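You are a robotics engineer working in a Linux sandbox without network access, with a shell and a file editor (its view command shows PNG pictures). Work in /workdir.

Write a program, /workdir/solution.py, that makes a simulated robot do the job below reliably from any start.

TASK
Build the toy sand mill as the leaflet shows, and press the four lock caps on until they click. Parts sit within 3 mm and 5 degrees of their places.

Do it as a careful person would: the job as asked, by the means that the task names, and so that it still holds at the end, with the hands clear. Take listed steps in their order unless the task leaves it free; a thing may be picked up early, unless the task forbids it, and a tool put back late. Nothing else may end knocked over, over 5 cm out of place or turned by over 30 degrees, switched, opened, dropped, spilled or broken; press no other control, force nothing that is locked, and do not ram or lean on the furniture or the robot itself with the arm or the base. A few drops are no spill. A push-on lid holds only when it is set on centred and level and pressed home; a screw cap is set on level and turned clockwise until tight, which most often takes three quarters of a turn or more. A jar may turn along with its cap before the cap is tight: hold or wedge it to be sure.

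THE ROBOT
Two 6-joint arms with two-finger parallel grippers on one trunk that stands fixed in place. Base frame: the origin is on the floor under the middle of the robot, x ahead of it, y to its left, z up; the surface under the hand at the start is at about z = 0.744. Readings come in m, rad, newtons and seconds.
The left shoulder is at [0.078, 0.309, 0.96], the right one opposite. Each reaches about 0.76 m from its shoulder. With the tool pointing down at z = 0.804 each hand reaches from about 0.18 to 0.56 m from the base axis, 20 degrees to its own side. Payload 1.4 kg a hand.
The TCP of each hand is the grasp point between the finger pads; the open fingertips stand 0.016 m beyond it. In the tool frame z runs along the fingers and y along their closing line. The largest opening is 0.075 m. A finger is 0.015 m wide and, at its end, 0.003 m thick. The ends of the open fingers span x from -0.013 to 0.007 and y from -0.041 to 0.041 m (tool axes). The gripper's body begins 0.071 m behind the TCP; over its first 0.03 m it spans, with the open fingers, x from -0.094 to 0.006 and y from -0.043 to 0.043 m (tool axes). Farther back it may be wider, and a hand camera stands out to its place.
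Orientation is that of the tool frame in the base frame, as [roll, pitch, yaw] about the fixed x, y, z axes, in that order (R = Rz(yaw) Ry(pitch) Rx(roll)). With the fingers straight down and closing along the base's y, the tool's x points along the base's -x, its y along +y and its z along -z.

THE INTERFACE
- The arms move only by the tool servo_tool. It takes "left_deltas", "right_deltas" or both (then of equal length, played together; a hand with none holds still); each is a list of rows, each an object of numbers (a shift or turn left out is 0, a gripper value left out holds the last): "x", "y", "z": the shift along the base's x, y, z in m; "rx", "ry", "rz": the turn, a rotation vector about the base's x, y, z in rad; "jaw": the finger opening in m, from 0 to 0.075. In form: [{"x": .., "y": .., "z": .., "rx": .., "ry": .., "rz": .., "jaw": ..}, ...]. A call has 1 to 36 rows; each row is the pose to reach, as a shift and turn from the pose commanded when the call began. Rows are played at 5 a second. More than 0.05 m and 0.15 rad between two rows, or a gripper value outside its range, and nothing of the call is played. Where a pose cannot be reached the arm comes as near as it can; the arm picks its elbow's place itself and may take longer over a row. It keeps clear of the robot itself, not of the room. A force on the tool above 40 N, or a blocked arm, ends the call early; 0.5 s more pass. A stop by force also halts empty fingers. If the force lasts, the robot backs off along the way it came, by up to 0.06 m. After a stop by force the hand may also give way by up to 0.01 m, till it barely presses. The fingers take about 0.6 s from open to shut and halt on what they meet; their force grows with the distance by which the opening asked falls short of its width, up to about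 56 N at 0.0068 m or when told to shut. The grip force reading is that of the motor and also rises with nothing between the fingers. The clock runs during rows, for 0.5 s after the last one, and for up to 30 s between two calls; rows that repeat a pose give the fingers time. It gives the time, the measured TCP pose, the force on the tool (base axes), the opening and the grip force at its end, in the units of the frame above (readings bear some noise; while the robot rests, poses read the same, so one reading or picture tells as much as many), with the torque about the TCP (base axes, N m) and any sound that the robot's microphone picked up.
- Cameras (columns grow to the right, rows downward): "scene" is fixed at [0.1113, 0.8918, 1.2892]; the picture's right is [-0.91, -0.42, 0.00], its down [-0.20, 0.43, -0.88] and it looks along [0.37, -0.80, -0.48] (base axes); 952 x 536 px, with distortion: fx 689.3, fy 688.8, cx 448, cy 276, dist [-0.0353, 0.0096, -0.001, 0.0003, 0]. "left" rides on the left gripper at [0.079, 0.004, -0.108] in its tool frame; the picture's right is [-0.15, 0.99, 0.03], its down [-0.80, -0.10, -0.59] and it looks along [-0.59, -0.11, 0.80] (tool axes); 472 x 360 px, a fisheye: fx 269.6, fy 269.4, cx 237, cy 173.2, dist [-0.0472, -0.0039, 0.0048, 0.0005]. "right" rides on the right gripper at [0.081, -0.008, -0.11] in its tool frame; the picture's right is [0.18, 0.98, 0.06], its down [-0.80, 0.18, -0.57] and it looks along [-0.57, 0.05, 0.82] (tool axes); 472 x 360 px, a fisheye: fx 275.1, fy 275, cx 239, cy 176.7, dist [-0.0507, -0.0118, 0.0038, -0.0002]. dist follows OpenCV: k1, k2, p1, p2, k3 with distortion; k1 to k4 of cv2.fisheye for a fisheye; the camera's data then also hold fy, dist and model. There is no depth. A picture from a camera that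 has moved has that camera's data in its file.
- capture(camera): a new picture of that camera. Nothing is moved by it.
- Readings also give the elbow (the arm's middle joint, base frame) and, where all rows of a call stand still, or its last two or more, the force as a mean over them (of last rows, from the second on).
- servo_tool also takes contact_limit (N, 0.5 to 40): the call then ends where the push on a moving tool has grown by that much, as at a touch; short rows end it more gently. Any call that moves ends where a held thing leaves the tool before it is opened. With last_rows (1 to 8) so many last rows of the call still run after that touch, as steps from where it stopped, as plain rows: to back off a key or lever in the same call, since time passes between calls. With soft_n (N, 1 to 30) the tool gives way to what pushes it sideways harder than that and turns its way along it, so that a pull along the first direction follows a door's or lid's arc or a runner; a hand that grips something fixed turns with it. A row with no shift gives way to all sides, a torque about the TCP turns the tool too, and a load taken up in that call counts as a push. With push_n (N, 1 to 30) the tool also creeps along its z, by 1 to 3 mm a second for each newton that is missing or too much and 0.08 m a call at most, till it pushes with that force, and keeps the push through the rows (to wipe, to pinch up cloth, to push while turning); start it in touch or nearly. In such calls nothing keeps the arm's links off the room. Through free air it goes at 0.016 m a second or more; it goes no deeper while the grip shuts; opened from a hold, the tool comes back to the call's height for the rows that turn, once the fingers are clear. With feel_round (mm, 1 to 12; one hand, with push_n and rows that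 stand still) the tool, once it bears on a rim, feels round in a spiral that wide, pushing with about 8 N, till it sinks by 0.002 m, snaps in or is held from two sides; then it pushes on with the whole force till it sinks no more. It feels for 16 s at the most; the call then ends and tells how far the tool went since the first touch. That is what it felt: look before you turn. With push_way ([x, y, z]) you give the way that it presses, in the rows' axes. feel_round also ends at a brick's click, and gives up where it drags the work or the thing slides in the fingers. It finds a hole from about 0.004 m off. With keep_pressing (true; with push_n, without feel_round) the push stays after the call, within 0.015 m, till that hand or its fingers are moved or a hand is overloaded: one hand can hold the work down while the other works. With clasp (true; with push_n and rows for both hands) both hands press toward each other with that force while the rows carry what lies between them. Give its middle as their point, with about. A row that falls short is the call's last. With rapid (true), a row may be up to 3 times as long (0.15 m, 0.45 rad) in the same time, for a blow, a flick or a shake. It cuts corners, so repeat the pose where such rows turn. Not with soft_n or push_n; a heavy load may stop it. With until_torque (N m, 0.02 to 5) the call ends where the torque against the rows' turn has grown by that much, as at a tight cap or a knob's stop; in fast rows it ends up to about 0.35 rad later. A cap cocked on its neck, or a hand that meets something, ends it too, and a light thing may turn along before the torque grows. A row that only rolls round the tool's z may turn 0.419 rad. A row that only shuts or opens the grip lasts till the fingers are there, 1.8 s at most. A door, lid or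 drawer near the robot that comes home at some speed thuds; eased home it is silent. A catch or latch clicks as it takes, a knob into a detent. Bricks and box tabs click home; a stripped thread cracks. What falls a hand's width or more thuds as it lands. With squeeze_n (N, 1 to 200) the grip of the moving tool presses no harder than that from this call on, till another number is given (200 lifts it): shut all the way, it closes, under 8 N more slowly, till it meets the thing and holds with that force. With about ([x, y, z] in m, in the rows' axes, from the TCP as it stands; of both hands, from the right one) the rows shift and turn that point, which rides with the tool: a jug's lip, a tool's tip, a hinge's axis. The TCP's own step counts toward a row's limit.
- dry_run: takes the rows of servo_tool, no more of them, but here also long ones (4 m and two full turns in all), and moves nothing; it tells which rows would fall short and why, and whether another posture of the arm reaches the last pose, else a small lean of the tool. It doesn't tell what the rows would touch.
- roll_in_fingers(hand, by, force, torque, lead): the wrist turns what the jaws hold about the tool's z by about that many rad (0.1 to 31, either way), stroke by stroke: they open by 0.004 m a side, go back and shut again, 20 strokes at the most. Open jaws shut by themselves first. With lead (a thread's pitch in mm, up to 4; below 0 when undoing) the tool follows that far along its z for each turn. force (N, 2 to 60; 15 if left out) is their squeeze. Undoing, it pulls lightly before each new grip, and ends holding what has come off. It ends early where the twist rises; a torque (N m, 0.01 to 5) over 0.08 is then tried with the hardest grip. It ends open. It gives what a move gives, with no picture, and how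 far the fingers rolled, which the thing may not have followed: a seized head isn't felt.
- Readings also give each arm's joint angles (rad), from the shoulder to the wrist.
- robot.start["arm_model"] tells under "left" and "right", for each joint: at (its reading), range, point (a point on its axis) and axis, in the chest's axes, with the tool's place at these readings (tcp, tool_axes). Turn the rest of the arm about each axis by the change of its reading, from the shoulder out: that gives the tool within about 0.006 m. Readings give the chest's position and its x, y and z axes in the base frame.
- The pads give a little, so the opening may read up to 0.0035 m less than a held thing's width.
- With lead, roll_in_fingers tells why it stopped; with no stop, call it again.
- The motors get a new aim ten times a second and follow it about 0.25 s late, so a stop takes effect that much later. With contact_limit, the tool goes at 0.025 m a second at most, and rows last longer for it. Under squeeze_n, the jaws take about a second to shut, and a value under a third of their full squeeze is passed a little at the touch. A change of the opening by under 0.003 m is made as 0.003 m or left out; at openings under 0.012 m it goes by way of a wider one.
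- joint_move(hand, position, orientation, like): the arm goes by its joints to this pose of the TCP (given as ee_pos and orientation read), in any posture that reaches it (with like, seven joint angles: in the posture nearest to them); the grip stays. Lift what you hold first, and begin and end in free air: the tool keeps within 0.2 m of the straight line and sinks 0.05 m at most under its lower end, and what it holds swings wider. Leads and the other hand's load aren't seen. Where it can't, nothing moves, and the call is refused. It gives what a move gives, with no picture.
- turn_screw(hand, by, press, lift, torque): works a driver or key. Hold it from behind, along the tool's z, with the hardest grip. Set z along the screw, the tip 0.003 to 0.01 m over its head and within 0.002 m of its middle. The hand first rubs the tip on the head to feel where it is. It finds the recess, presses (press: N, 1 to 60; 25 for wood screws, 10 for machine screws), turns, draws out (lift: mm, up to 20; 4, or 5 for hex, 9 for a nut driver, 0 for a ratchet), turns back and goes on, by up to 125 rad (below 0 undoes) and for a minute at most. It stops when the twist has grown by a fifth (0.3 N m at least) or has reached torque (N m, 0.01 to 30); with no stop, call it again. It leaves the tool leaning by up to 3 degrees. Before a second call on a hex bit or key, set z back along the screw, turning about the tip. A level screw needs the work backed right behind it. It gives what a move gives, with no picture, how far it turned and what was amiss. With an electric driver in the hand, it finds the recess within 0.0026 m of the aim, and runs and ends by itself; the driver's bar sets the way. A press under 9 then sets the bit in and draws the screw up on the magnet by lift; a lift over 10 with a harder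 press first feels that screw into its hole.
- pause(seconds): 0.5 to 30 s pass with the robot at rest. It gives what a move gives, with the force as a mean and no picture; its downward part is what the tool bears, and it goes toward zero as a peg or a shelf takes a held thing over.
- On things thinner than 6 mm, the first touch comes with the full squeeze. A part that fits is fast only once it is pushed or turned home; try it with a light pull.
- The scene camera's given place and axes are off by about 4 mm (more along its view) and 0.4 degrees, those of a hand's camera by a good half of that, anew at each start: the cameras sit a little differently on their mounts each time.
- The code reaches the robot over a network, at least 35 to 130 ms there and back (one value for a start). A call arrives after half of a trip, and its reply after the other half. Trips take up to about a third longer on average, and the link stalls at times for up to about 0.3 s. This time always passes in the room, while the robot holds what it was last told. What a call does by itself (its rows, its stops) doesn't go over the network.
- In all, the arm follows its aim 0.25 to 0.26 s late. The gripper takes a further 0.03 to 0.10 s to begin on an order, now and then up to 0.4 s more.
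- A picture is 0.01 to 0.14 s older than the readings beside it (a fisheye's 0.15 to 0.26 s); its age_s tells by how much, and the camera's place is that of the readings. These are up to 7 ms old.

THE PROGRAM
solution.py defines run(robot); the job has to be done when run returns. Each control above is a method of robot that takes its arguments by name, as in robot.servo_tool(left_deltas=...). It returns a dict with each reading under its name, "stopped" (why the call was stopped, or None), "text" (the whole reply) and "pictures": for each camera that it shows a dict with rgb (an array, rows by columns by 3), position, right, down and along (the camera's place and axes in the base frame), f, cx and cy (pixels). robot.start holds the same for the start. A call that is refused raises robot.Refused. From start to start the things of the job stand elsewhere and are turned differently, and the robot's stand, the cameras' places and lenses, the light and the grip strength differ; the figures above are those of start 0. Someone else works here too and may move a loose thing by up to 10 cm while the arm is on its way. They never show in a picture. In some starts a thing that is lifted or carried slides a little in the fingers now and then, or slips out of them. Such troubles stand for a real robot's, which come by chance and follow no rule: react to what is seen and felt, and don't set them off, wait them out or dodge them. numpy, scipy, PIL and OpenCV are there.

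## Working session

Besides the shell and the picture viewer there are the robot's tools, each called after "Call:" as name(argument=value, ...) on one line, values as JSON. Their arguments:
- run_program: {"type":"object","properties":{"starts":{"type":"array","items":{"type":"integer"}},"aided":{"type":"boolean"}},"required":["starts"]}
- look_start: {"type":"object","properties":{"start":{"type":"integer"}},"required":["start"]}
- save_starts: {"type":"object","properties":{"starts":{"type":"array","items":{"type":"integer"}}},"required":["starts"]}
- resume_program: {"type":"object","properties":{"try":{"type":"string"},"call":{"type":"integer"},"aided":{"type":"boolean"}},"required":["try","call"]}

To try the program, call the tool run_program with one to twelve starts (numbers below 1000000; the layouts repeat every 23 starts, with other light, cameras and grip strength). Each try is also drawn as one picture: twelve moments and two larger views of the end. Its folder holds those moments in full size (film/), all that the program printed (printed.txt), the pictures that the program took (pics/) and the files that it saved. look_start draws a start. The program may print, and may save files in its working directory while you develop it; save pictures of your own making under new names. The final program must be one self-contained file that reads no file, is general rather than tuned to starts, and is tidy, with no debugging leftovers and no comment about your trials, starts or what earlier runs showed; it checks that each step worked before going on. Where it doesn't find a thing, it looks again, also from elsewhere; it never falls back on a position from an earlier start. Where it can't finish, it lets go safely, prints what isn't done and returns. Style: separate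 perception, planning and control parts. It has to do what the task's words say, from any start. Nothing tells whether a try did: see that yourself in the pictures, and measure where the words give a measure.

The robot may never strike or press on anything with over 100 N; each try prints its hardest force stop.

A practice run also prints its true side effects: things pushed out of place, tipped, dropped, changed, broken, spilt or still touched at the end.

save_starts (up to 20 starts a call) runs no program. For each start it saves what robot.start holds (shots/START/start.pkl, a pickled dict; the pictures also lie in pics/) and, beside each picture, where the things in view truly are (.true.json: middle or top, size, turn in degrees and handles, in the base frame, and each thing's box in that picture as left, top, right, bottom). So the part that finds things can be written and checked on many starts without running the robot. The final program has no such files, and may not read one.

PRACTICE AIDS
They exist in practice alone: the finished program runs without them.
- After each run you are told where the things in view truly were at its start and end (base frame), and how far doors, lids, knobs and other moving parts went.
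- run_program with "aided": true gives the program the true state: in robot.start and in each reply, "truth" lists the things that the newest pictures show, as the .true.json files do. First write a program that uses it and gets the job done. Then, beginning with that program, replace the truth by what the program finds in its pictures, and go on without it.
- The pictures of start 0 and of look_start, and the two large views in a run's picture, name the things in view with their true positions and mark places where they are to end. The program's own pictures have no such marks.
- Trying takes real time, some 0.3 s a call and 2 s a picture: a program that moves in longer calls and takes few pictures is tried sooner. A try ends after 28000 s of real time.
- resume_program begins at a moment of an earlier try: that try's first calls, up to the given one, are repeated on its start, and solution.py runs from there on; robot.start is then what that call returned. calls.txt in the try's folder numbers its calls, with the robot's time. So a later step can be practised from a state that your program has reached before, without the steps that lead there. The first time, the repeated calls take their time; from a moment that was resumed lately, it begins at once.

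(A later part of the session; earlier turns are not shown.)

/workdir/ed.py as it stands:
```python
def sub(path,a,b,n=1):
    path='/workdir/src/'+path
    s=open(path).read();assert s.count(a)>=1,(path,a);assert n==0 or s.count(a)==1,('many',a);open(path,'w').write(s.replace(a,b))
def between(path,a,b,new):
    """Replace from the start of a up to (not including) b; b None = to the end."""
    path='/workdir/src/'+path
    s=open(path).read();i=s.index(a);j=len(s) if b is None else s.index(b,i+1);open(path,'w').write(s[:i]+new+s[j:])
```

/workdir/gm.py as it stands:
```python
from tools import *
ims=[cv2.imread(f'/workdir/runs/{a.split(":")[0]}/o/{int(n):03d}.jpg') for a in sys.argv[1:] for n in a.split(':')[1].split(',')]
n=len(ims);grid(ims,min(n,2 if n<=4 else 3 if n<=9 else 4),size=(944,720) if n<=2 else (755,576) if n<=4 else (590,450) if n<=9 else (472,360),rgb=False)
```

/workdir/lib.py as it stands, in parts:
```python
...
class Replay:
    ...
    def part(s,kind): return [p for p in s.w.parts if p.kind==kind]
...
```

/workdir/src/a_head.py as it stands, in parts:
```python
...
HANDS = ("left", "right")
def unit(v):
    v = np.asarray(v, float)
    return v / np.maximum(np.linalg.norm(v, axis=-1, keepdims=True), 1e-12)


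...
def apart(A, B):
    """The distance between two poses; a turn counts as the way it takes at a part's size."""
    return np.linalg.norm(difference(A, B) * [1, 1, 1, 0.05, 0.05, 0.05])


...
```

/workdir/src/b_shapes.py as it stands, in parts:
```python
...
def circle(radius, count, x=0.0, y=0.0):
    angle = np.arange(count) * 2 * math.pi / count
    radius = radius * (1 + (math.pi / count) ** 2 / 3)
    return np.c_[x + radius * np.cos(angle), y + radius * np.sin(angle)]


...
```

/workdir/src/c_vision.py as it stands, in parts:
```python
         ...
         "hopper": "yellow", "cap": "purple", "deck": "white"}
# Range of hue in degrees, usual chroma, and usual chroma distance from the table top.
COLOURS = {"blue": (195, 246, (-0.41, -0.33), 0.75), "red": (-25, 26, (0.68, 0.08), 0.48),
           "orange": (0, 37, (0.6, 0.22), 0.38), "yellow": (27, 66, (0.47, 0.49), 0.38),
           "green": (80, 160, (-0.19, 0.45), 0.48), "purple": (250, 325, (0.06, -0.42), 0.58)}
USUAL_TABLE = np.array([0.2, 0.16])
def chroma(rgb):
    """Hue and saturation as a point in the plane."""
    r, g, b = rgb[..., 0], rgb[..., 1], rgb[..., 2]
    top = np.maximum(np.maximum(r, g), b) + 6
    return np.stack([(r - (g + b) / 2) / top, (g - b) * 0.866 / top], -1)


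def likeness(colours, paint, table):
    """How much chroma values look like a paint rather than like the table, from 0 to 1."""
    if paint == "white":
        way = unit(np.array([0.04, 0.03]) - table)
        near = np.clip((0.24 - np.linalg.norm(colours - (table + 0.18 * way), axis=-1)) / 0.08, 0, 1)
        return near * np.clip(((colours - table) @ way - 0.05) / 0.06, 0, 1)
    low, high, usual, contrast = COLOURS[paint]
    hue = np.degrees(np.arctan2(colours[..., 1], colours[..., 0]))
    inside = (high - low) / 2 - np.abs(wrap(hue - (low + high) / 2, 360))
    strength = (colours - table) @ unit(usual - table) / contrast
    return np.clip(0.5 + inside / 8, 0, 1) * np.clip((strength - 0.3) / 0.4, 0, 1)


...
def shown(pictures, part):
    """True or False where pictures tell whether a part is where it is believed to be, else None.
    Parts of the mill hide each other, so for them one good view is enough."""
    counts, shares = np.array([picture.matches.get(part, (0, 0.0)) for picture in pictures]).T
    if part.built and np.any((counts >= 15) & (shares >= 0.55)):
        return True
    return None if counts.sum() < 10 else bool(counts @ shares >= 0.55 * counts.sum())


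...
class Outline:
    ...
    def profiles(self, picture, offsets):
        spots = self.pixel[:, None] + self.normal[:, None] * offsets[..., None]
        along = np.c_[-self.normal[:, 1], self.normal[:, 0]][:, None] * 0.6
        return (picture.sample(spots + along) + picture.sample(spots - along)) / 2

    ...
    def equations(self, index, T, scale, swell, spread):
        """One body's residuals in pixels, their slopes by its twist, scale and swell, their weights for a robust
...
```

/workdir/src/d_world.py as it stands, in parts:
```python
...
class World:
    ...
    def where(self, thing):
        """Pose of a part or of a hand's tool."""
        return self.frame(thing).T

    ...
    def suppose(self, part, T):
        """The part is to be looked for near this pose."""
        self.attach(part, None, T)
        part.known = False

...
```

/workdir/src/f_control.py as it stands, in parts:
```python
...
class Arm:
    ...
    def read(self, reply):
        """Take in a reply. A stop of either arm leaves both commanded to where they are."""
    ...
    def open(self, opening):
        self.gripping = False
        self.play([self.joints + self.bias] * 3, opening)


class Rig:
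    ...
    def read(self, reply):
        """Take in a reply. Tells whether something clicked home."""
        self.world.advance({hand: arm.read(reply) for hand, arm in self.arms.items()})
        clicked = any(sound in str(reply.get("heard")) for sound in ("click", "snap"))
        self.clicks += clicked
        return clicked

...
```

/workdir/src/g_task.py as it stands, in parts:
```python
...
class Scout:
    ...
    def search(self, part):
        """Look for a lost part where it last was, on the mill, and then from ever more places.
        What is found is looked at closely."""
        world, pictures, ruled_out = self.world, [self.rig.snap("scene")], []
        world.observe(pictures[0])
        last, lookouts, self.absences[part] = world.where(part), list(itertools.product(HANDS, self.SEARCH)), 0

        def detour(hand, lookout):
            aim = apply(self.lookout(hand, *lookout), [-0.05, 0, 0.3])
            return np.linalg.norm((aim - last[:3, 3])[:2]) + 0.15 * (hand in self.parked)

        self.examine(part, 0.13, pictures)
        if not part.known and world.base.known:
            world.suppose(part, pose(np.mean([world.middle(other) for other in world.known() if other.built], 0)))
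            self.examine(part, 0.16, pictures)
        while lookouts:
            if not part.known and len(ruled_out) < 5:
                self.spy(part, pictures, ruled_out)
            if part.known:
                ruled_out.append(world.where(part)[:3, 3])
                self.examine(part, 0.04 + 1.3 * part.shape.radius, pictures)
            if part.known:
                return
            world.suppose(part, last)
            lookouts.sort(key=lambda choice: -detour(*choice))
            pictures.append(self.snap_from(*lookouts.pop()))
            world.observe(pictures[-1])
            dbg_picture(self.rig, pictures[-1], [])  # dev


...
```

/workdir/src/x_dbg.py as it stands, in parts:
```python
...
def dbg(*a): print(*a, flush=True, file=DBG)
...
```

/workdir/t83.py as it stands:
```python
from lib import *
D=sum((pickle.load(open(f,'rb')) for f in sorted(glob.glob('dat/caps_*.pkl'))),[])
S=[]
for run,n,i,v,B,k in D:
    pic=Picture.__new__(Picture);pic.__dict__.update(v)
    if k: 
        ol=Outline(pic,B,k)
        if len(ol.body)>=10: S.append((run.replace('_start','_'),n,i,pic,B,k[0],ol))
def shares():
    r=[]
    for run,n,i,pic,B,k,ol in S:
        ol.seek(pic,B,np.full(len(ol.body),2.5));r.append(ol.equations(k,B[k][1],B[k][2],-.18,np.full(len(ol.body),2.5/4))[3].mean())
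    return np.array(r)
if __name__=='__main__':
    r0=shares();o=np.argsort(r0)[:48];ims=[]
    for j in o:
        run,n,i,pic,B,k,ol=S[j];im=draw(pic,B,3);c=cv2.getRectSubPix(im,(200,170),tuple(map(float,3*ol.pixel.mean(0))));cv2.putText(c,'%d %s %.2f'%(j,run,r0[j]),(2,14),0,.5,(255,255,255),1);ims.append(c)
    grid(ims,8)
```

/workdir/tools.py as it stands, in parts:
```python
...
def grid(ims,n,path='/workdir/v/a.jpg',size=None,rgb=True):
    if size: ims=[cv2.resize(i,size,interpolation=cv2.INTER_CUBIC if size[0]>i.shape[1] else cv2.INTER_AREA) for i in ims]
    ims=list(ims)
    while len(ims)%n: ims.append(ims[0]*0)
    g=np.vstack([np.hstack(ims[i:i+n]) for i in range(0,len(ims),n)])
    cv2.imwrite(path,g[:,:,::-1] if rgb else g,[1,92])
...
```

View /workdir/v/a.jpg

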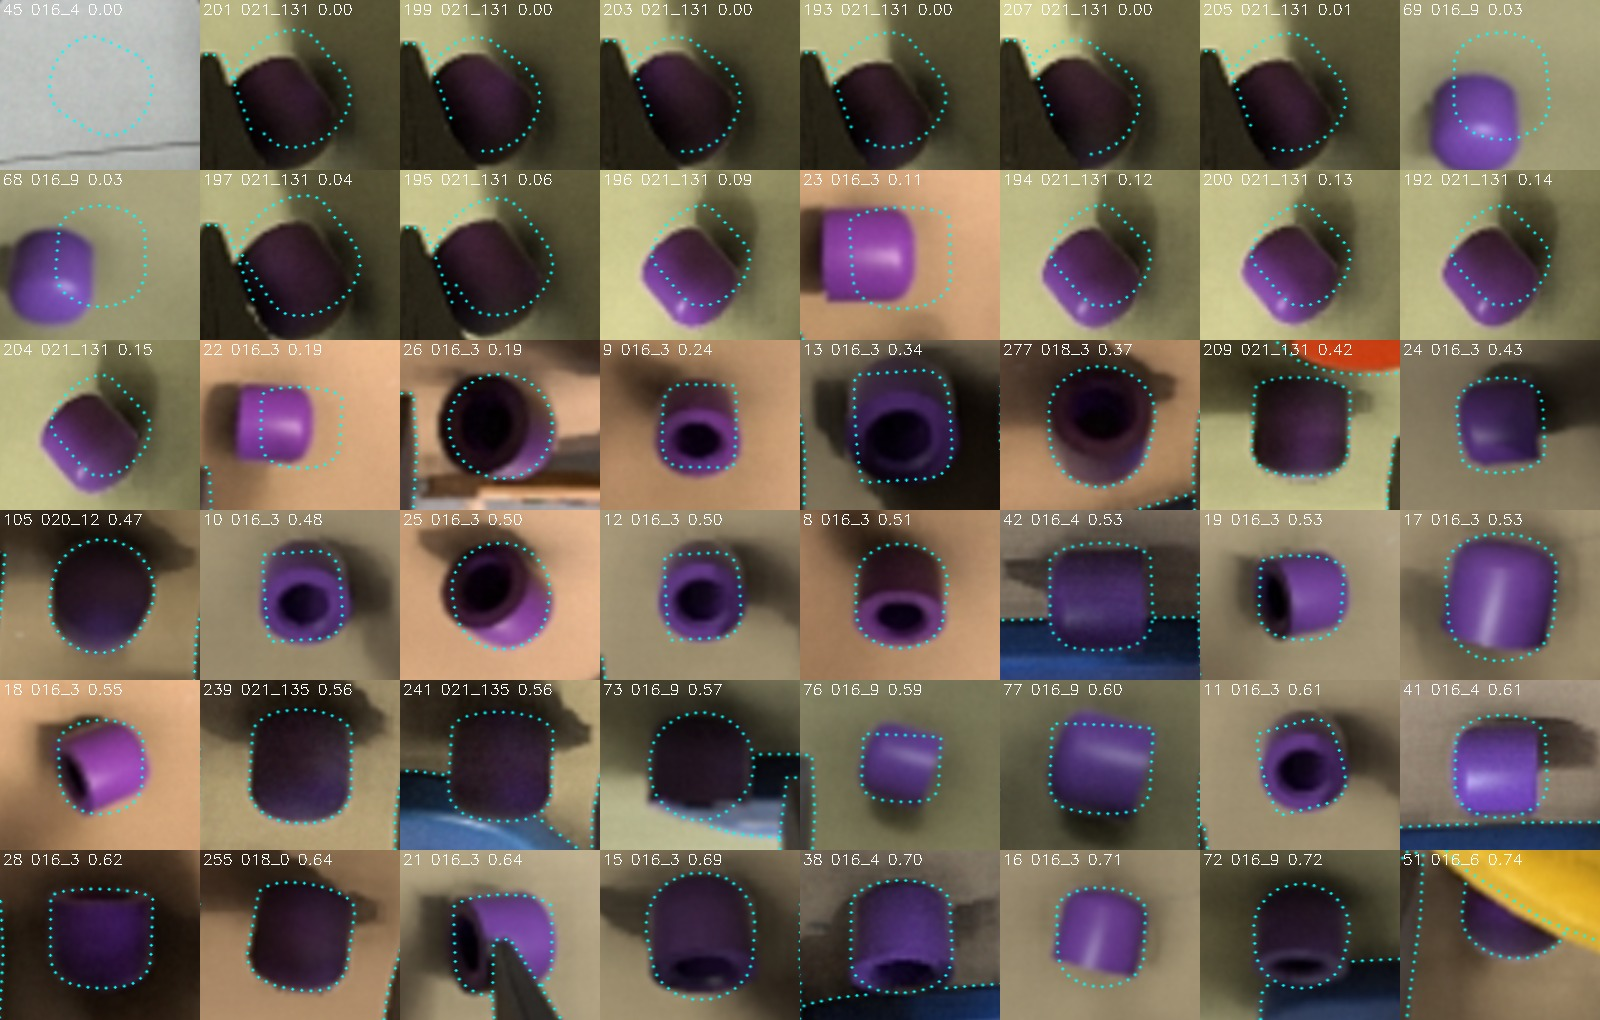

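```bash
cd /workdir && cat > t84.py <<'E'
from t83 import *
r0=shares();ims=[]
for rel in (0,1):
  for dark in (0,1):
    im=np.full((800,800,3),255,np.uint8)
    P=lambda c:tuple(int(v) for v in (400+c[0]*550,400-c[1]*550))
    for g in np.arange(-.7,.71,.1): cv2.line(im,P((g,-1)),P((g,1)),(220,)*3 if abs(g)>.01 else (0,0,0));cv2.line(im,P((-1,g)),P((1,g)),(220,)*3 if abs(g)>.01 else (0,0,0))
    for r,(run,n,i,pic,B,k,ol) in zip(r0,S):
        if r<.35 or (run[:3]=='016' and r<.8): continue
        rgb=ol.profiles(pic,np.array([[-3.,3.]]))
        for s,col in ((0,(200,0,200)),(1,(0,150,0))):
            for c in rgb[:,s]:
                if (c.max()<55)==dark: cv2.circle(im,P(chroma(c)-rel*pic.table),1,col,-1)
    ims.append(im)
grid(ims,2,size=(700,700))
E
python3 t84.py
```

```text
(no output)
```

View /workdir/v/a.jpg

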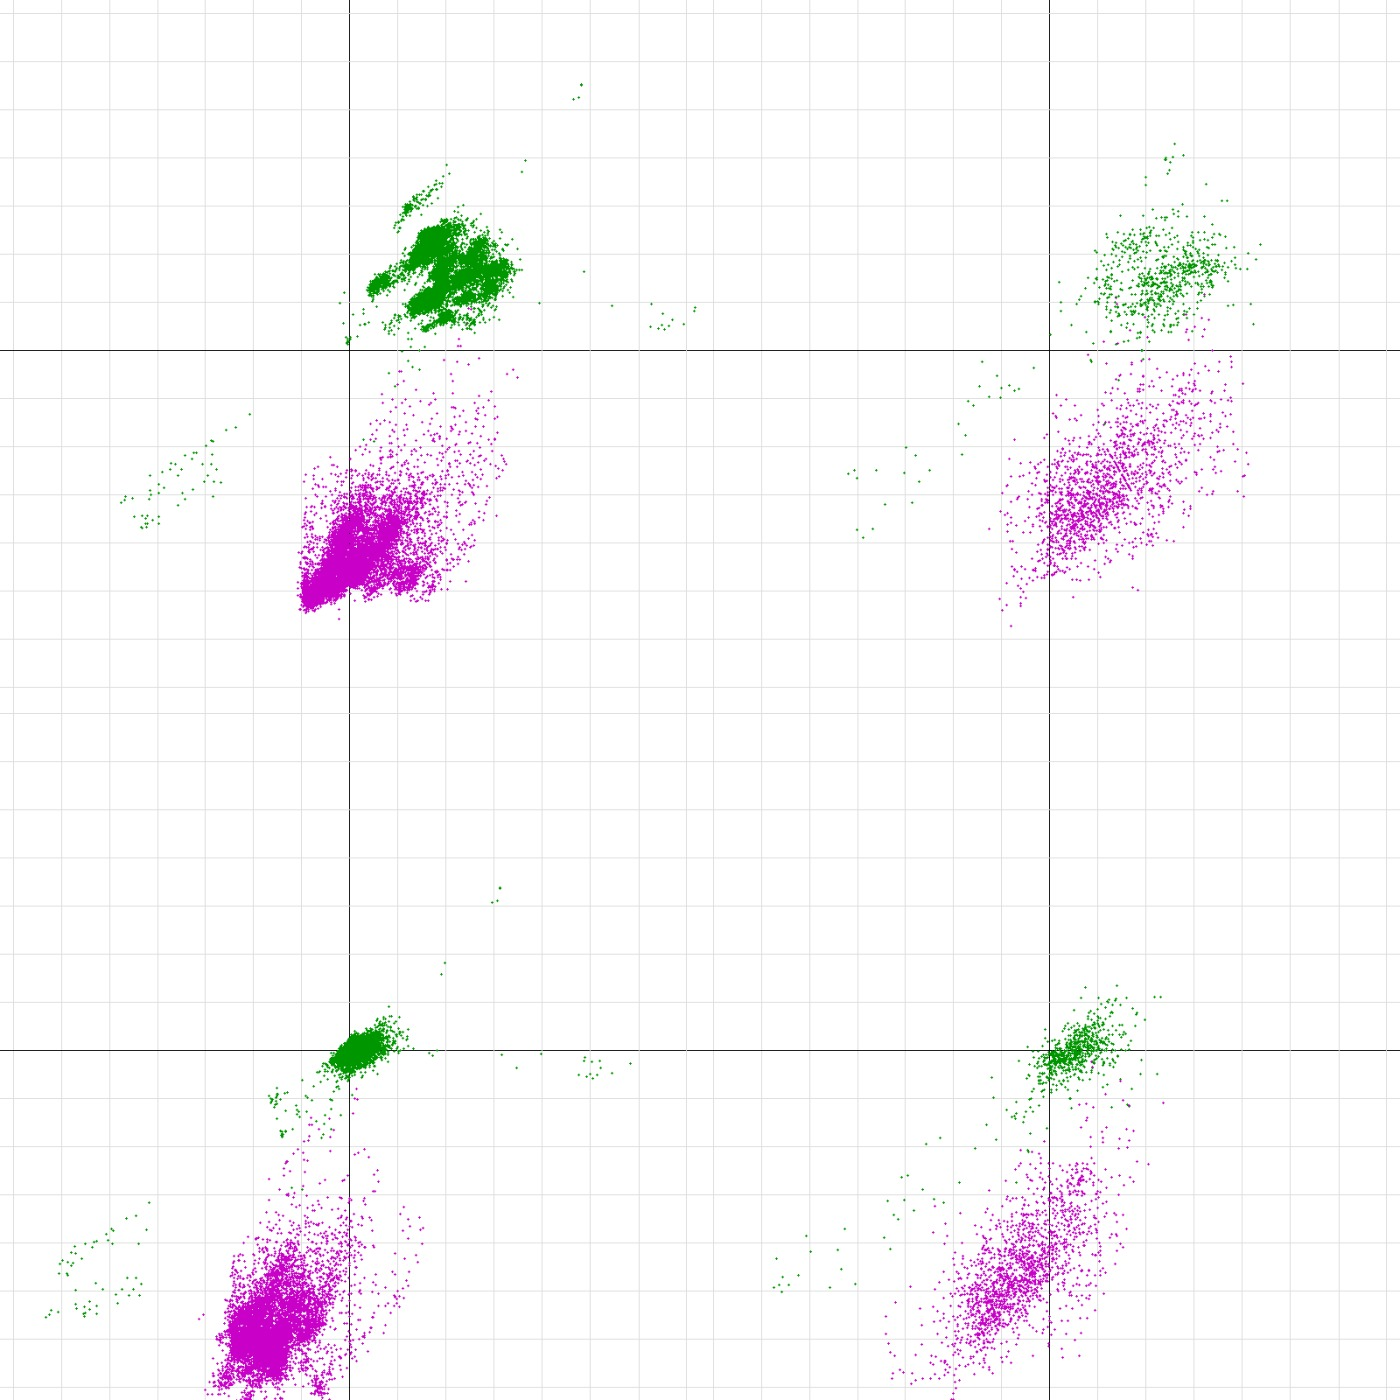

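```bash
cd /workdir && cat > t85.py <<'E'
from t83 import *
r0=shares();good=np.array([not(r<.35 or (s[0][:3]=='016' and r<.8)) for r,s in zip(r0,S)]);good[73]=True
def resid():
    return np.array([np.median(ol.equations(k,B[k][1],B[k][2],-.18,1)[0]) for *_,B,k,ol in S])[good]
for v in [COLOURS['purple'],(250,345,(0.06,-.42),.58),(250,350,(.4,-.3),.42),(250,350,(.4,-.3),.36),(250,355,(.4,-.3),.36),(250,355,(.4,-.3),.3),(250,360,(.4,-.3),.3)]:
    COLOURS['purple']=v;r=shares();print(v,np.sort(r[good])[:12].round(2),r[good].mean().round(3),r[r0<.2].max().round(2),resid().mean().round(3),resid().std().round(3))
E
python3 t85.py; cat t40.py; sed -n '484,548p' src/d_world.py
```

```text
(250, 325, (0.06, -0.42), 0.58) [0.37 0.42 0.47 0.56 0.56 0.57 0.64 0.76 0.78 0.78 0.79 0.82] 0.97 0.19 -0.011 0.133
(250, 345, (0.06, -0.42), 0.58) [0.59 0.65 0.7  0.72 0.75 0.78 0.78 0.82 0.82 0.83 0.83 0.83] 0.979 0.31 -0.012 0.133
(250, 350, (0.4, -0.3), 0.42) [0.59 0.69 0.79 0.8  0.82 0.82 0.83 0.83 0.83 0.85 0.86 0.86] 0.982 0.28 -0.013 0.134
(250, 350, (0.4, -0.3), 0.36) [0.59 0.76 0.79 0.82 0.83 0.83 0.84 0.85 0.85 0.85 0.86 0.86] 0.982 0.29 -0.014 0.133
(250, 355, (0.4, -0.3), 0.36) [0.59 0.76 0.81 0.82 0.83 0.83 0.84 0.85 0.85 0.85 0.87 0.87] 0.982 0.3 -0.015 0.133
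(250, 355, (0.4, -0.3), 0.3) [0.61 0.79 0.82 0.83 0.83 0.84 0.84 0.85 0.85 0.85 0.87 0.87] 0.983 0.31 -0.016 0.131
(250, 360, (0.4, -0.3), 0.3) [0.61 0.79 0.82 0.82 0.83 0.84 0.84 0.85 0.85 0.85 0.86 0.87] 0.983 0.31 -0.017 0.131
from lib import *
import lib
# replays the survey of logged runs
class Fake:
    Refused=KeyError
    PARKED=Scout.PARKED
    def __init__(s,path): Scout.PARKED=(-1.45,.2,.15,.27) if path[5:8]<='013' else s.PARKED;s.f=open(path,'rb');s.start=s.get('start')
    def get(s,name):
        n,kw,o=pickle.load(s.f);assert n==name,(n,name)
        o['pictures']={c:dict(p,rgb=cv2.imdecode(p['rgb'],1)) for c,p in o['pictures'].items()};return o
    def __getattr__(s,name): return lambda **kw:s.get(name)
lib.dbg=lib.dbg_picture=lambda *a:None
np.set_printoptions(precision=0,suppress=True,linewidth=220)
if __name__=='__main__':
  for d in sorted(sum((glob.glob(f'runs/{a}') for a in sys.argv[1:]),[])):
    b=Builder(Fake(d+'/log.pkl'));t=time.time();b.scout.survey();w=b.world
    print(d[5:],'%.0fs'%(time.time()-t),w.used,compare(w,int(d.split('start')[1])),flush=True)
class Finder:
    """Looks for parts that aren't known yet in pictures whose cameras' poses are."""

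    ON_TABLE, ANYHOW = [0, 1, 5], [0, 1, 2, 3, 4, 5]

    def __init__(self, world, pictures, least_edges=18):
        self.world, self.pictures, self.least_edges = world, pictures, least_edges
        self.likes, self.robot_bodies = [], []
        now = world.postures
        for picture in pictures:
            world.postures = picture.postures
            robot = [body for body in world.bodies(world.view(picture)[1]) if body[0] not in KIT]
            self.robot_bodies.append(robot)
            self.likes.append(self.colour_maps(picture, robot))
        world.postures = now

    @staticmethod
    def colour_maps(picture, robot):
        """At half size: how much each pixel looks like each paint, and how much like none."""
        size = (picture.width // 2, picture.height // 2)
        rgb = cv2.resize(picture.rgb, size, interpolation=cv2.INTER_AREA).astype(np.float32)
        pixels = np.stack(np.meshgrid(np.arange(1.5, picture.width, 4), np.arange(1.5, picture.height, 4)), -1)
        hidden = (first_hits(robot, picture.rays(pixels.reshape(-1, 2)))[0] >= 0).reshape(pixels.shape[:2])
        clear = cv2.resize((picture.inside(pixels, 0) & ~hidden).astype(np.float32), size) > 0.9
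        colours = chroma(rgb)
        maps = {paint: likeness(colours, paint, picture.table) for paint in COLOURS}
        maps["none"] = (1 - np.max(list(maps.values()), axis=0)) * clear
        maps["white"] = likeness(colours, "white", picture.table) * np.clip((rgb.min(2) - 60) / 30, 0, 1) * clear
        maps["table"] = maps["none"] * (np.linalg.norm(colours - picture.table, axis=-1) < 0.085) * (rgb.max(2) > 55)
        return {name: (255 * value).astype(np.uint8) for name, value in maps.items()}

    def votes(self, points, names):
        """For points in the room, the sums of some colour maps over the pictures."""
        total = np.zeros((len(names), len(points)))
        for picture, maps in zip(self.pictures, self.likes):
            pixels = picture.locate(points)
            seen = np.flatnonzero(picture.inside(pixels, 1))
            u, v = ((pixels[seen] + 0.5) / 2).astype(int).T
            total[:, seen] += np.array([maps[name][v, u] for name in names]) / 255
        return total

    def support(self, points, paint):
        """From -1.5 to 1: whether the pictures agree that there is something of this paint at the points."""
        own, bare = self.votes(points, (paint, "none"))
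        bare = np.maximum(bare - own, 0) if paint == "white" else bare
        return (own - 1.5 * bare) / (own + bare + 0.7)

    def bare_table(self, spots):
        """Whether the pictures show the table top at these spots (x, y)."""
        table, bare = self.votes(level(spots, self.world.table_height), ("table", "none"))
        return table > 0.6 * bare + 0.2

    def table_top(self):
        """Spots (x, y), each with how far it lies within what looks like table top, and how far within the area
        that the parts span, where there surely is table."""
        x, y = np.meshgrid(np.arange(0.17, 0.8, 0.015), np.arange(-0.8, 0.8, 0.015))
        spots = np.c_[x.ravel(), y.ravel()]
        top = self.bare_table(spots)
        for height in (0.005, 0.04):
            top |= self.taken(level(spots, self.world.table_height + height), 0.02)
        inland = ndimage.distance_transform_edt(ndimage.binary_closing(top.reshape(x.shape), np.ones((3, 3)))) * 0.015
        sides = ConvexHull(np.vstack([apply(T, part.shape.corners)[:, :2] for part, T in self.world.scene()])).equations
        within = -(spots @ sides[:, :2].T + sides[:, 2]).max(1).reshape(x.shape)
        return np.dstack([x, y, inland - 0.015, within])[::2, ::2].reshape(-1, 4)
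```

```bash
cd /workdir && python3 - <<'E'
from ed import *
sub('c_vision.py','"purple": (250, 325, (0.06, -0.42), 0.58)','"purple": (250, 350, (0.4, -0.3), 0.36)')
sub('c_vision.py','# Range of hue in degrees, usual chroma, and usual chroma distance from the table top.',"# Range of hue in degrees, the chroma that a paint departs toward from the table top's, and by how much.")
sub('c_vision.py','low, high, usual, contrast = COLOURS[paint]','low, high, toward, contrast = COLOURS[paint]')
sub('c_vision.py','unit(usual - table)','unit(toward - table)')
E
python3 gm.py 020_start13:270 021_start135:145 021_start131:111,18,20 016_start9:77 018_start2:37 021_start123:64,66
```

```text
(no output)
```

View /workdir/v/a.jpg

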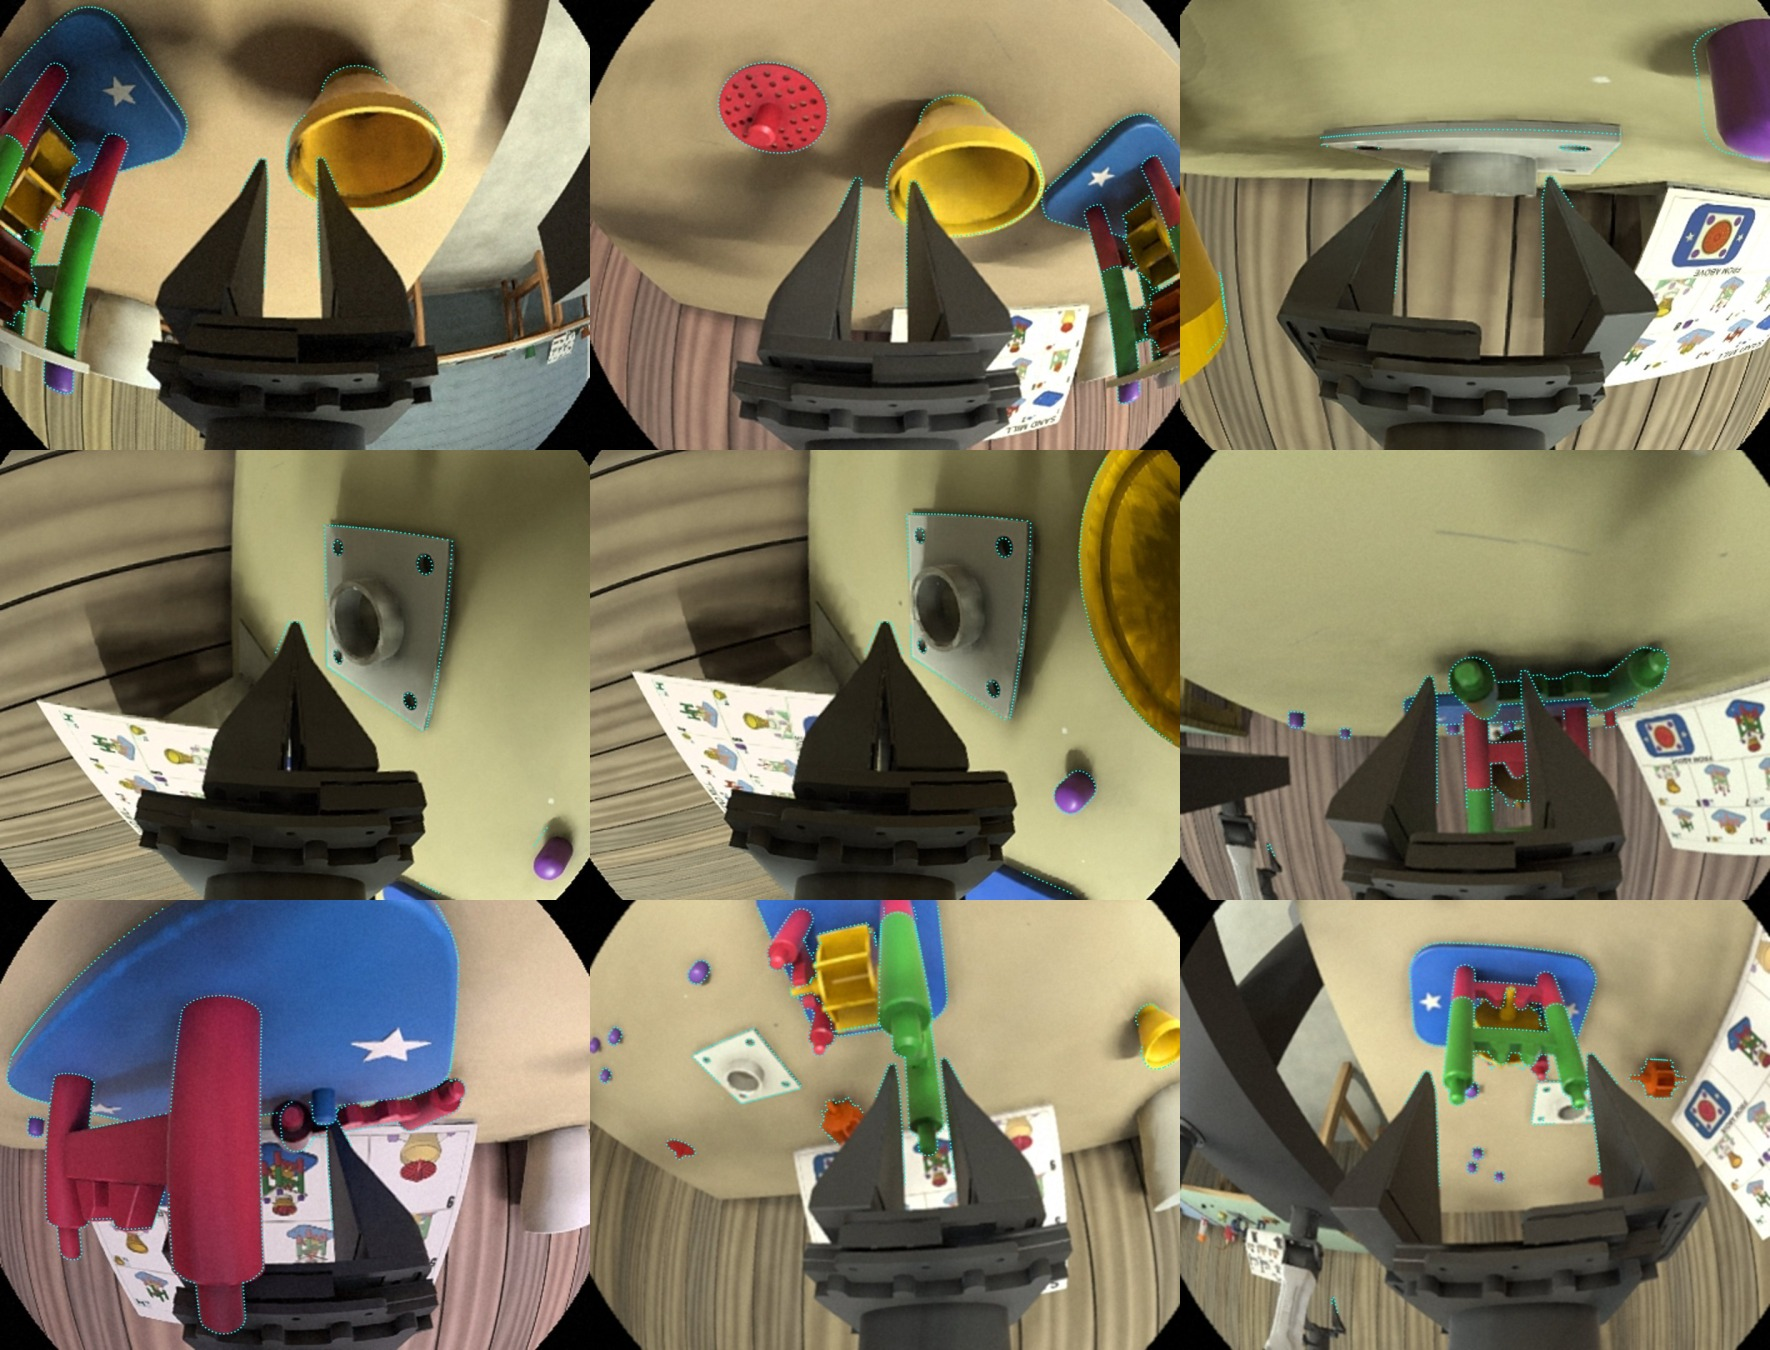

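```bash
cd /workdir && sed -n '129,147p' src/d_world.py; cat src/x_drop.py src/x_log.py; grep -n "^def \|^class \|^    def " src/e_plan.py | cut -c1-120; awk '/^def route/,/^def viewpoints|^class /' src/e_plan.py | head -60
```

```text
class Part:
    """A part of the kit. Its holder is None on the table, a hand's name, or the part that it sits on.
    Its mishaps are the tool poses at which handling it went wrong."""

    def __init__(self, kind, node):
        self.kind, self.node, self.shape = kind, node, SHAPES[kind]
        self.holder, self.known, self.built = None, False, kind == "base"
        self.mishaps, self.votes = {hand: [] for hand in HANDS}, 0

    def play(self):
        """How far it may have moved unnoticed."""
        if self.holder in HANDS:
            return np.array([0.0015, 0.0005, 0.0015, 0.02, 0.04, 0.02])
        if self.holder is None:
            lean = 0.04 if self.kind in WHEELS else 0.002
            return np.array([0.002, 0.002, 0.0001, lean, lean, 0.03])
        return np.array([0.0006, 0.0006, 0.001, 0.012, 0.3 if self.kind in WHEELS else 0.012, 0.012])



_follow = Arm.follow
def follow_and_drop(self, path, jaw=None, free=True):
    rig = self.rig; path = list(path)
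    if not hasattr(rig, 'rng'): rig.rng = np.random.default_rng(int(abs(rig.robot.start['left_force'][0] * 1e3 + rig.robot.start['pictures']['scene']['f'] * 1e4))); rig.drops = 0
    held = rig.world.held(self.hand)
    if self.gripping and held and len(path) > 14 and rig.drops < 4 and rig.rng.random() < 0.25:
        rig.drops += 1; k = int(rig.rng.integers(3, 14))
        _follow(self, path[:k], jaw, free); self.open(self.gap + 0.012); self.grip()
        dbg('SETBACK FORCED DROP', self.tool[:3, 3] * 1000)
        raise Setback('forced drop')
    _follow(self, path, jaw, free)
Arm.follow = follow_and_drop

import pickle, time, os, sys, threading, faulthandler
class Logged:
    """Development wrapper that records each call and kills a run that hangs."""
    LIMIT = 3000
    def __init__(self, robot):
        self.r = robot; self.start = robot.start; self.Refused = robot.Refused
        self.f = open('log.pkl', 'wb'); self.n = 0; self.t0 = self.last = time.time()
        self.put('start', {}, robot.start)
        threading.Thread(target=self.dog, daemon=True).start()
    def dog(self):
        while time.time() - self.last < 300 and time.time() - self.t0 < self.LIMIT + 120: time.sleep(2)
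        print('WATCHDOG', flush=True); faulthandler.dump_traceback(open('hang.txt', 'w')); os._exit(3)
    def put(self, name, kw, out):
        o = dict(out); o['pictures'] = {c: dict(p, rgb=cv2.imencode('.png', p['rgb'])[1]) for c, p in (out.get('pictures') or {}).items()}
        pickle.dump((name, kw, o), self.f); self.f.flush(); self.n += 1
    def __getattr__(self, name):
        fn = getattr(self.r, name)
        def call(**kw):
            if time.time() - self.t0 > self.LIMIT: raise SystemError('time limit of the dev run')
            t = time.time(); out = fn(**kw); out['wall'] = time.time() - t; self.last = time.time()
            self.put(name, kw, out); self.out = out
            odd = [l for l in out['text'].split('\n') if not l.startswith(('left_', 'right_', 'chest ', 'time:', 'left joints allow', 'right joints allow', 'taken', 'stops so far'))]
            if odd and name != 'capture' and 'DBG' in globals(): dbg('      !!', self.n - 1, odd)
            return out
        return call
7:class Seat:
16:    def __init__(self, kind, spot, anchors):
20:    def nominal(self, world):
23:    def actual(self, world):
35:    def centring(self, world):
39:    def offset(self, world, part):
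45:    def holds(self, world, part):
48:    def fill(self, part):
52:def leaflet(base):
76:class Obstacles:
84:    def __init__(self, world, scene):
89:    def distance(self, shape, T, scale=1.0):
95:    def height(self, shape, T, scale=1.0):
98:    def finger_room(self, tool, opening):
102:    def finger_height(self, tool, opening):
106:    def room(self, hand, tool, opening, q=None):
116:def joint_line(a, b, step=0.07):
120:def route(world, hand, goal, opening):
127:    def room(q):
134:    def rise(q, height):
157:def viewpoints(world, spot, distance, parked, openly):
186:class Hold(collections.namedtuple("Hold", "T width cost way seated room", defaults=[PICK_SLACK])):
190:    def opening(self, slack):
194:def handles(kind, up):
225:def tool_turn(line, up, tilt):
232:def holds(kind, up, scale):
253:def hooks(kind, up, away, scale):
272:class Planner:
278:    def __init__(self, world, part, scene):
291:    def upright(self):
295:    def astray(self):
298:    def effort(self, hand, tools, weight=1.0):
312:    def fits(self, hold):
321:    def squeeze(self, hand, hold, place, slack):
336:    def best_holds(self, hands, options, places, count):
357:    def picks(self, count, options=None, places=()):
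364:    def endings(self, T):
369:    def to_seat(self, T, spots, regrip):
378:    def right(self, spots):
388:    def tippings(self, T):
399:    def sequels(self, rest):
411:    def drag(self):
420:    def slide(self, goal, options, hands):
427:    def clears_table(self, tool, hold):
431:    def relay(self, starts, endings, spots, rest=None):
453:    def resting(self, turn):
459:    def stands(self, spots, rest):
475:def cheapest(moves):
479:class Foreman:
484:    def __init__(self, world, seats, spots):
488:    def next_move(self, seat, regrip):
502:    def loose(self):
505:    def future(self, base):
517:    def base_move(self):
536:    def early_move(self):
547:    def fetch(self, part, steps, spots, depth):
def route(world, hand, goal, opening):
    """Joint angles along a way to the goal's joint angles: up, across and down, as low as is safe.
    With a load, the way up slopes toward the goal where there is room."""
    arm, start = world.arms[hand], world.postures[hand].joints
    obstacles = Obstacles(world, [(part, T) for part, T in world.scene() if part.holder != hand])
    load = [(part.shape, part.node.guess().T) for part in world.known() if part.holder == hand]

    def room(q):
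        tool = arm.tool(q).T
        rooms = [obstacles.room(hand, tool, opening, q), tool[2, 3] - (0.02 if load else 0.11) - obstacles.table]
        for shape, T in load:
            rooms += [obstacles.distance(shape, tool @ T, world.scale), obstacles.height(shape, tool @ T, world.scale)]
        return min(rooms)

    def rise(q, height):
        way, T = [q], arm.kin.forward(q)
        while T[2, 3] < height - 0.01:
            T = shifted(T, 0.02 * EZ)
            way.append(arm.kin.nearest(T))
        return way

    options = []
    lowest = min(arm.kin.forward(q)[2, 3] for q in (start, goal))
    for height in np.arange(lowest, max(lowest, obstacles.table + 0.36) + 0.01, 0.04):
        up, down = rise(start, height), rise(goal, height)[::-1]
        across = joint_line(up[-1], down[0])
        options.append((min(room(q) for q in [up[-1]] + across), up, across, down))
        if options[-1][0] > TRAVEL_ROOM:
            break
    _, up, across, down = max(options, key=lambda option: option[0])
    for i, j in itertools.product(range(0, len(up) - 2, 2), range(len(across) - 1, 0, -3)) if load else ():
        slope = joint_line(up[i], across[j])
        if all(room(q) > TRAVEL_ROOM for q in slope[:1] + slope[::-1]):
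            return up[1:i + 1] + slope + across[j + 1:] + down[1:]
    return up[1:] + across + down[1:]


def viewpoints(world, spot, distance, parked, openly):
```

```bash
cd /workdir && python3 - <<'E'
from ed import *
sub('d_world.py','''    Its mishaps are the tool poses at which handling it went wrong."""''','''    Its mishaps are the tool poses at which handling it went wrong. It is faint once it has been overlooked."""''')
sub('d_world.py','self.mishaps, self.votes = {hand: [] for hand in HANDS}, 0','self.mishaps, self.votes, self.faint = {hand: [] for hand in HANDS}, 0, False')
sub('c_vision.py','''    if part.built and np.any((counts >= 15) & (shares >= 0.55)):
        return True
    return None if counts.sum() < 10 else bool(counts @ shares >= 0.55 * counts.sum())''','''    enough = 0.42 if part.faint else 0.55
    if part.built and np.any((counts >= 15) & (shares >= enough)):
        return True
    return None if counts.sum() < 10 else bool(counts @ shares >= enough * counts.sum())''')
sub('g_task.py','''            if part.known:
                return
            world.suppose(part, last)''','''            if part.known:
                part.faint = apart(world.where(part), last) < 0.004
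                return
            world.suppose(part, last)''')
E
cat > t86.py <<'E'
import glob,re,sys,numpy as np
for d in sorted(glob.glob('runs/01[0-9]*')+glob.glob('runs/02[0-9]*')):
    try: L=open(d+'/dbg.txt').read().split('\n')
    except: continue
    for i,l in enumerate(L):
        if l.startswith('MOVE'): mv=l
        if 'FORCED DROP' in l or (l.startswith('SETBACK') and 'left the tool' in l):
            k=mv.split()[1]
            if k not in sys.argv[1:]: continue
            ex=[m for m in L[i:i+60] if 'examined' in m][:1];lk=[m for m in L[i:i+60] if 'looking for' in m][:1]
            print(d[5:].replace('_start','_'),k,re.sub(r'\s+',' ',l[8:] if 'FORCED' in l else 'REAL '+str(lk)),re.sub(r'\s+',' ',str(ex))[12:130])
E
python3 t86.py big small
```

```text
015_28 small REAL [] small [384.2 108.1 762.6] True [377.8 99.8 762.1] 1.0']
016_1 big FORCED DROP [482.3 -43.1 913.9] big [489.4 -45.6 773.8] False [489.4 -45.6 773.8] 1.0']
016_3 small FORCED DROP [498.9 -66.9 944.6] small [507.7 -62. 773.6] True [648.3 122.8 778.4] 0.8']
016_4 small FORCED DROP [501.7 338.9 951.9] small [506.1 345. 773.3] True [372.4 270.1 773.2] 1.0']
016_6 big FORCED DROP [275.6 416.1 876.5] big [280. 418.1 785.2] True [278.8 419. 784.8] 1.0']
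018_0 big FORCED DROP [444. 96.5 953.3] 
018_2 big REAL [' looking for big [471.2 -48.2 773.5] 0.13'] big True [386.9 -92.2 773.4] lean 0 [([0.387, -0.095, 0.771], 0)]']
018_2 big FORCED DROP [444.3 -39.2 857.7] big True [446.3 98.6 774.7] lean 46 [([0.446, 0.098, 0.772], 119)]']
018_3 small FORCED DROP [502.5 -70. 946.3] small True [568.7 231.4 774.4] lean 0 [([0.567, 0.229, 0.771], 90)]']
018_4 small FORCED DROP [496.3 342.1 954.4] small True [332.6 298.4 773.8] lean 0 [([0.337, 0.293, 0.775], 45)]']
018_7 big FORCED DROP [428.7 650.2 901. ] big True [484.5 660.6 780.5] lean 47 [([0.484, 0.66, 0.781], 61)]']
018_7 big FORCED DROP [544.4 436.4 888.5] big True [556.8 347.5 780.5] lean 47 [([0.556, 0.346, 0.781], 119)]']
020_0 small FORCED DROP [356.1 193.9 926. ] small False [358. 194. 771.9] lean 0 [([-0.374, 0.751, 0.034], 90)]']
020_10 small FORCED DROP [ 431.5 -347.7 863.5] small True [ 256.1 -455. 768.3] lean 0 [([0.258, -0.453, 0.766], 0)]']
020_13 big FORCED DROP [436.9 525.6 933.6] big True [373.6 606. 780.7] lean 0 [([0.374, 0.607, 0.782], 90)]']
020_13 big FORCED DROP [386.4 581.3 842.7] tall True [501.5 429.4 760.2] lean 86 [([0.503, 0.431, 0.761], 86)]']
020_13 big FORCED DROP [414.3 486.9 873.3] big True [380.7 356.8 781. ] lean 0 [([0.382, 0.358, 0.782], 135)]']
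020_14 small FORCED DROP [424.8 259.6 956. ] small False [429. 263. 770.4] lean 0 []']
020_4 small FORCED DROP [498.5 343.8 958.9] small True [399.3 274.3 774.4] lean 0 []']
020_6 big FORCED DROP [275.7 417.5 876.3] big False [280. 419.2 785.3] lean 0 []']
020_9 big FORCED DROP [495.5 56.2 923.6] 
```

```bash
cd /workdir && grep -n "faint" src/[a-h]_*.py | cut -c1-140; grep -n '"purple"' src/c_vision.py | cut -c1-140; python3 t86.py cap; python3 t86.py cap short tall deck hopper sieve big small | grep REAL | cut -c1-150
```

```text
src/c_vision.py:110:    enough = 0.42 if part.faint else 0.55
src/d_world.py:131:    Its mishaps are the tool poses at which handling it went wrong. It is faint once it has been overlooked."""
src/d_world.py:136:        self.mishaps, self.votes, self.faint = {hand: [] for hand in HANDS}, 0, False
src/g_task.py:144:                part.faint = apart(world.where(part), last) < 0.004
8:         "hopper": "yellow", "cap": "purple", "deck": "white"}
12:           "green": (80, 160, (-0.19, 0.45), 0.48), "purple": (250, 350, (0.4, -0.3), 0.36)}
014_57 cap REAL [] cap [ 331.3 -198.6 739.4] False [ 331.3 -198.6 739.4] 1.0']
015_28 cap REAL [] cap [386.3 -97.4 737. ] True [ 402. -118.9 737. ] 1.0']
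016_3 cap FORCED DROP [485.6 -3.7 963.2] cap [486.7 -6.8 748.9] False [486.7 -6.8 748.9] 1.0']
016_3 cap FORCED DROP [291.4 85.6 839.2] cap [291.4 80.2 749. ] True [331.7 93. 759.1] 0.0']
016_4 cap FORCED DROP [403.8 175.2 875. ] cap [405.3 170. 749. ] True [405.4 194.8 749.2] 1.0']
016_4 cap FORCED DROP [565.1 331.2 945.1] cap [567.7 330.5 750.1] True [520.7 319. 750.2] 1.0']
016_4 cap FORCED DROP [572. 208.3 984.3] cap [577.6 193.4 750.7] False [577.6 193.4 750.8] 1.0']
016_6 cap FORCED DROP [295.7 -68.1 985.3] cap [296.5 -70.4 752. ] True [296.7 -69.4 752.1] 1.0']
016_9 cap FORCED DROP [406.7 -25. 938.3] cap [410.1 -26.6 743.5] True [410.9 -26.5 743.4] 1.0']
016_9 cap FORCED DROP [415.9 -20.5 916.2] cap [416.8 -19.7 743.5] True [416.6 -19.6 743.6] 1.0']
016_9 cap FORCED DROP [ 513.7 -55.8 1002.2] cap [518.2 -59.8 743.4] False [518.2 -59.8 743.5] 1.0']
016_9 cap REAL [] cap [321.2 -75.1 744.1] True [352.6 2.5 744.3] 1.0']
018_0 cap FORCED DROP [ 605.3 -294.8 805.2] cap True [ 612.1 -294.3 754.7] lean 0 [([0.611, -0.294, 0.752], 0)]']
018_3 cap FORCED DROP [ 467.2 -38.9 1018.3] cap True [445.4 -73.8 758.2] lean 90 [([0.443, -0.077, 0.754], 90)]']
018_3 cap FORCED DROP [ 408.7 -103.9 859.8] cap True [ 427.3 -107.5 759. ] lean 90 [([0.425, -0.111, 0.754], 90)]']
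018_4 cap FORCED DROP [397. 168.3 867.5] cap True [390. 164. 757.6] lean 90 [([0.395, 0.159, 0.759], 90)]']
018_4 cap FORCED DROP [416.2 -7.3 823.1] cap True [451.1 -40. 757.3] lean 180 [([0.457, -0.046, 0.758], 180)]']
020_10 cap FORCED DROP [ 354.1 -151.3 806.3] cap True [ 373.1 -183.1 752. ] lean 180 [([0.373, -0.18, 0.749], 180)]']
020_10 cap FORCED DROP [ 358.8 -289.1 877.5] cap False [ 358.5 -291.1 752.2] lean 0 [([0.365, -0.268, 0.753], 1)]']
020_12 cap REAL [' looking for cap [527.9 27. 754.1] 0.13'] cap True [406.1 116.3 938.6] lean 93 [([0.411, 0.115, 0.908], 0)]']
020_12 cap FORCED DROP [492.2 6.2 923.6] cap True [ 478. -218. 756.1] lean 90 [([0.477, -0.218, 0.748], 90)]']
020_4 cap FORCED DROP [399. 165.8 870.4] cap True [324.7 60. 758.2] lean 90 [([0.33, 0.053, 0.759], 90)]']
020_4 cap FORCED DROP [434. 150.2 936.9] cap True [317.8 152.2 757.9] lean 90 [([0.323, 0.146, 0.759], 90)]']
020_4 cap FORCED DROP [354.1 109.5 800.1] cap True [336.4 111.9 756.9] lean 180 [([0.341, 0.106, 0.758], 180)]']
020_9 cap FORCED DROP [544.7 32.2 988.9] cap True [673.8 365.9 751.8] lean 90 [([0.673, 0.365, 0.749], 90)]']
020_9 cap FORCED DROP [597.4 138.7 925.8] cap True [633.3 142.4 751.8] lean 90 [([0.631, 0.141, 0.749], 90)]']
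020_9 cap FORCED DROP [621.7 108.7 977.4] cap True [644.5 80.9 752.5] lean 90 [([0.642, 0.079, 0.749], 90)]']
021_131 cap REAL [' looking for cap [ 648.6 -151.4 740.3] 0.13'] cap True [ 768.1 -128.2 741.5] lean 90 []']
012_16 deck REAL [] deck [444.3 162.4 733.7] True [445.4 162.6 733.8] 1.0']
013_25 short REAL [] 
013_63 hopper REAL [] hopper [ 652.4 -235.1 748.9] True [ 650.4 -259.9 749. ] 1.0']
014_28 short REAL [] short [454.3 420.4 736.1] True [410.8 475.2 746.7] -0.01']
014_57 cap REAL [] cap [ 331.3 -198.6 739.4] False [ 331.3 -198.6 739.4] 1.0']
015_28 small REAL [] small [384.2 108.1 762.6] True [377.8 99.8 762.1] 1.0']
015_28 cap REAL [] cap [386.3 -97.4 737. ] True [ 402. -118.9 737. ] 1.0']
015_54 hopper REAL [] hopper [520.7 218. 745.5] True [468.5 322.8 763.1] 0.37']
016_9 deck REAL [] deck [ 575.5 -145.3 743.1] True [ 576.9 -156. 743.3] 1.0']
016_9 cap REAL [] cap [321.2 -75.1 744.1] True [352.6 2.5 744.3] 1.0']
018_2 big REAL [' looking for big [471.2 -48.2 773.5] 0.13'] big True [386.9 -92.2 773.4] lean 0 [([0.387, -0.095, 0.771], 0)]']
018_2 deck REAL [' looking for deck [ 452.1 -107.2 750.8] 0.13'] deck True [ 418.6 -131.1 751. ] lean 0 [([0.418, -0.135, 0.747], 0)]']
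020_12 cap REAL [' looking for cap [527.9 27. 754.1] 0.13'] cap True [406.1 116.3 938.6] lean 93 [([0.411, 0.115, 0.908], 0)]']
020_13 tall REAL [' looking for tall [419.5 480.5 796.1] 0.13'] tall True [475.2 471.2 757.4] lean 90 [([0.476, 0.473, 0.758], 90)]']
021_131 cap REAL [' looking for cap [ 648.6 -151.4 740.3] 0.13'] cap True [ 768.1 -128.2 741.5] lean 90 []']
021_134 deck REAL [' looking for deck [319.8 45.4 759.7] 0.13'] deck True [321.1 43.8 759.7] lean 0 []']
```

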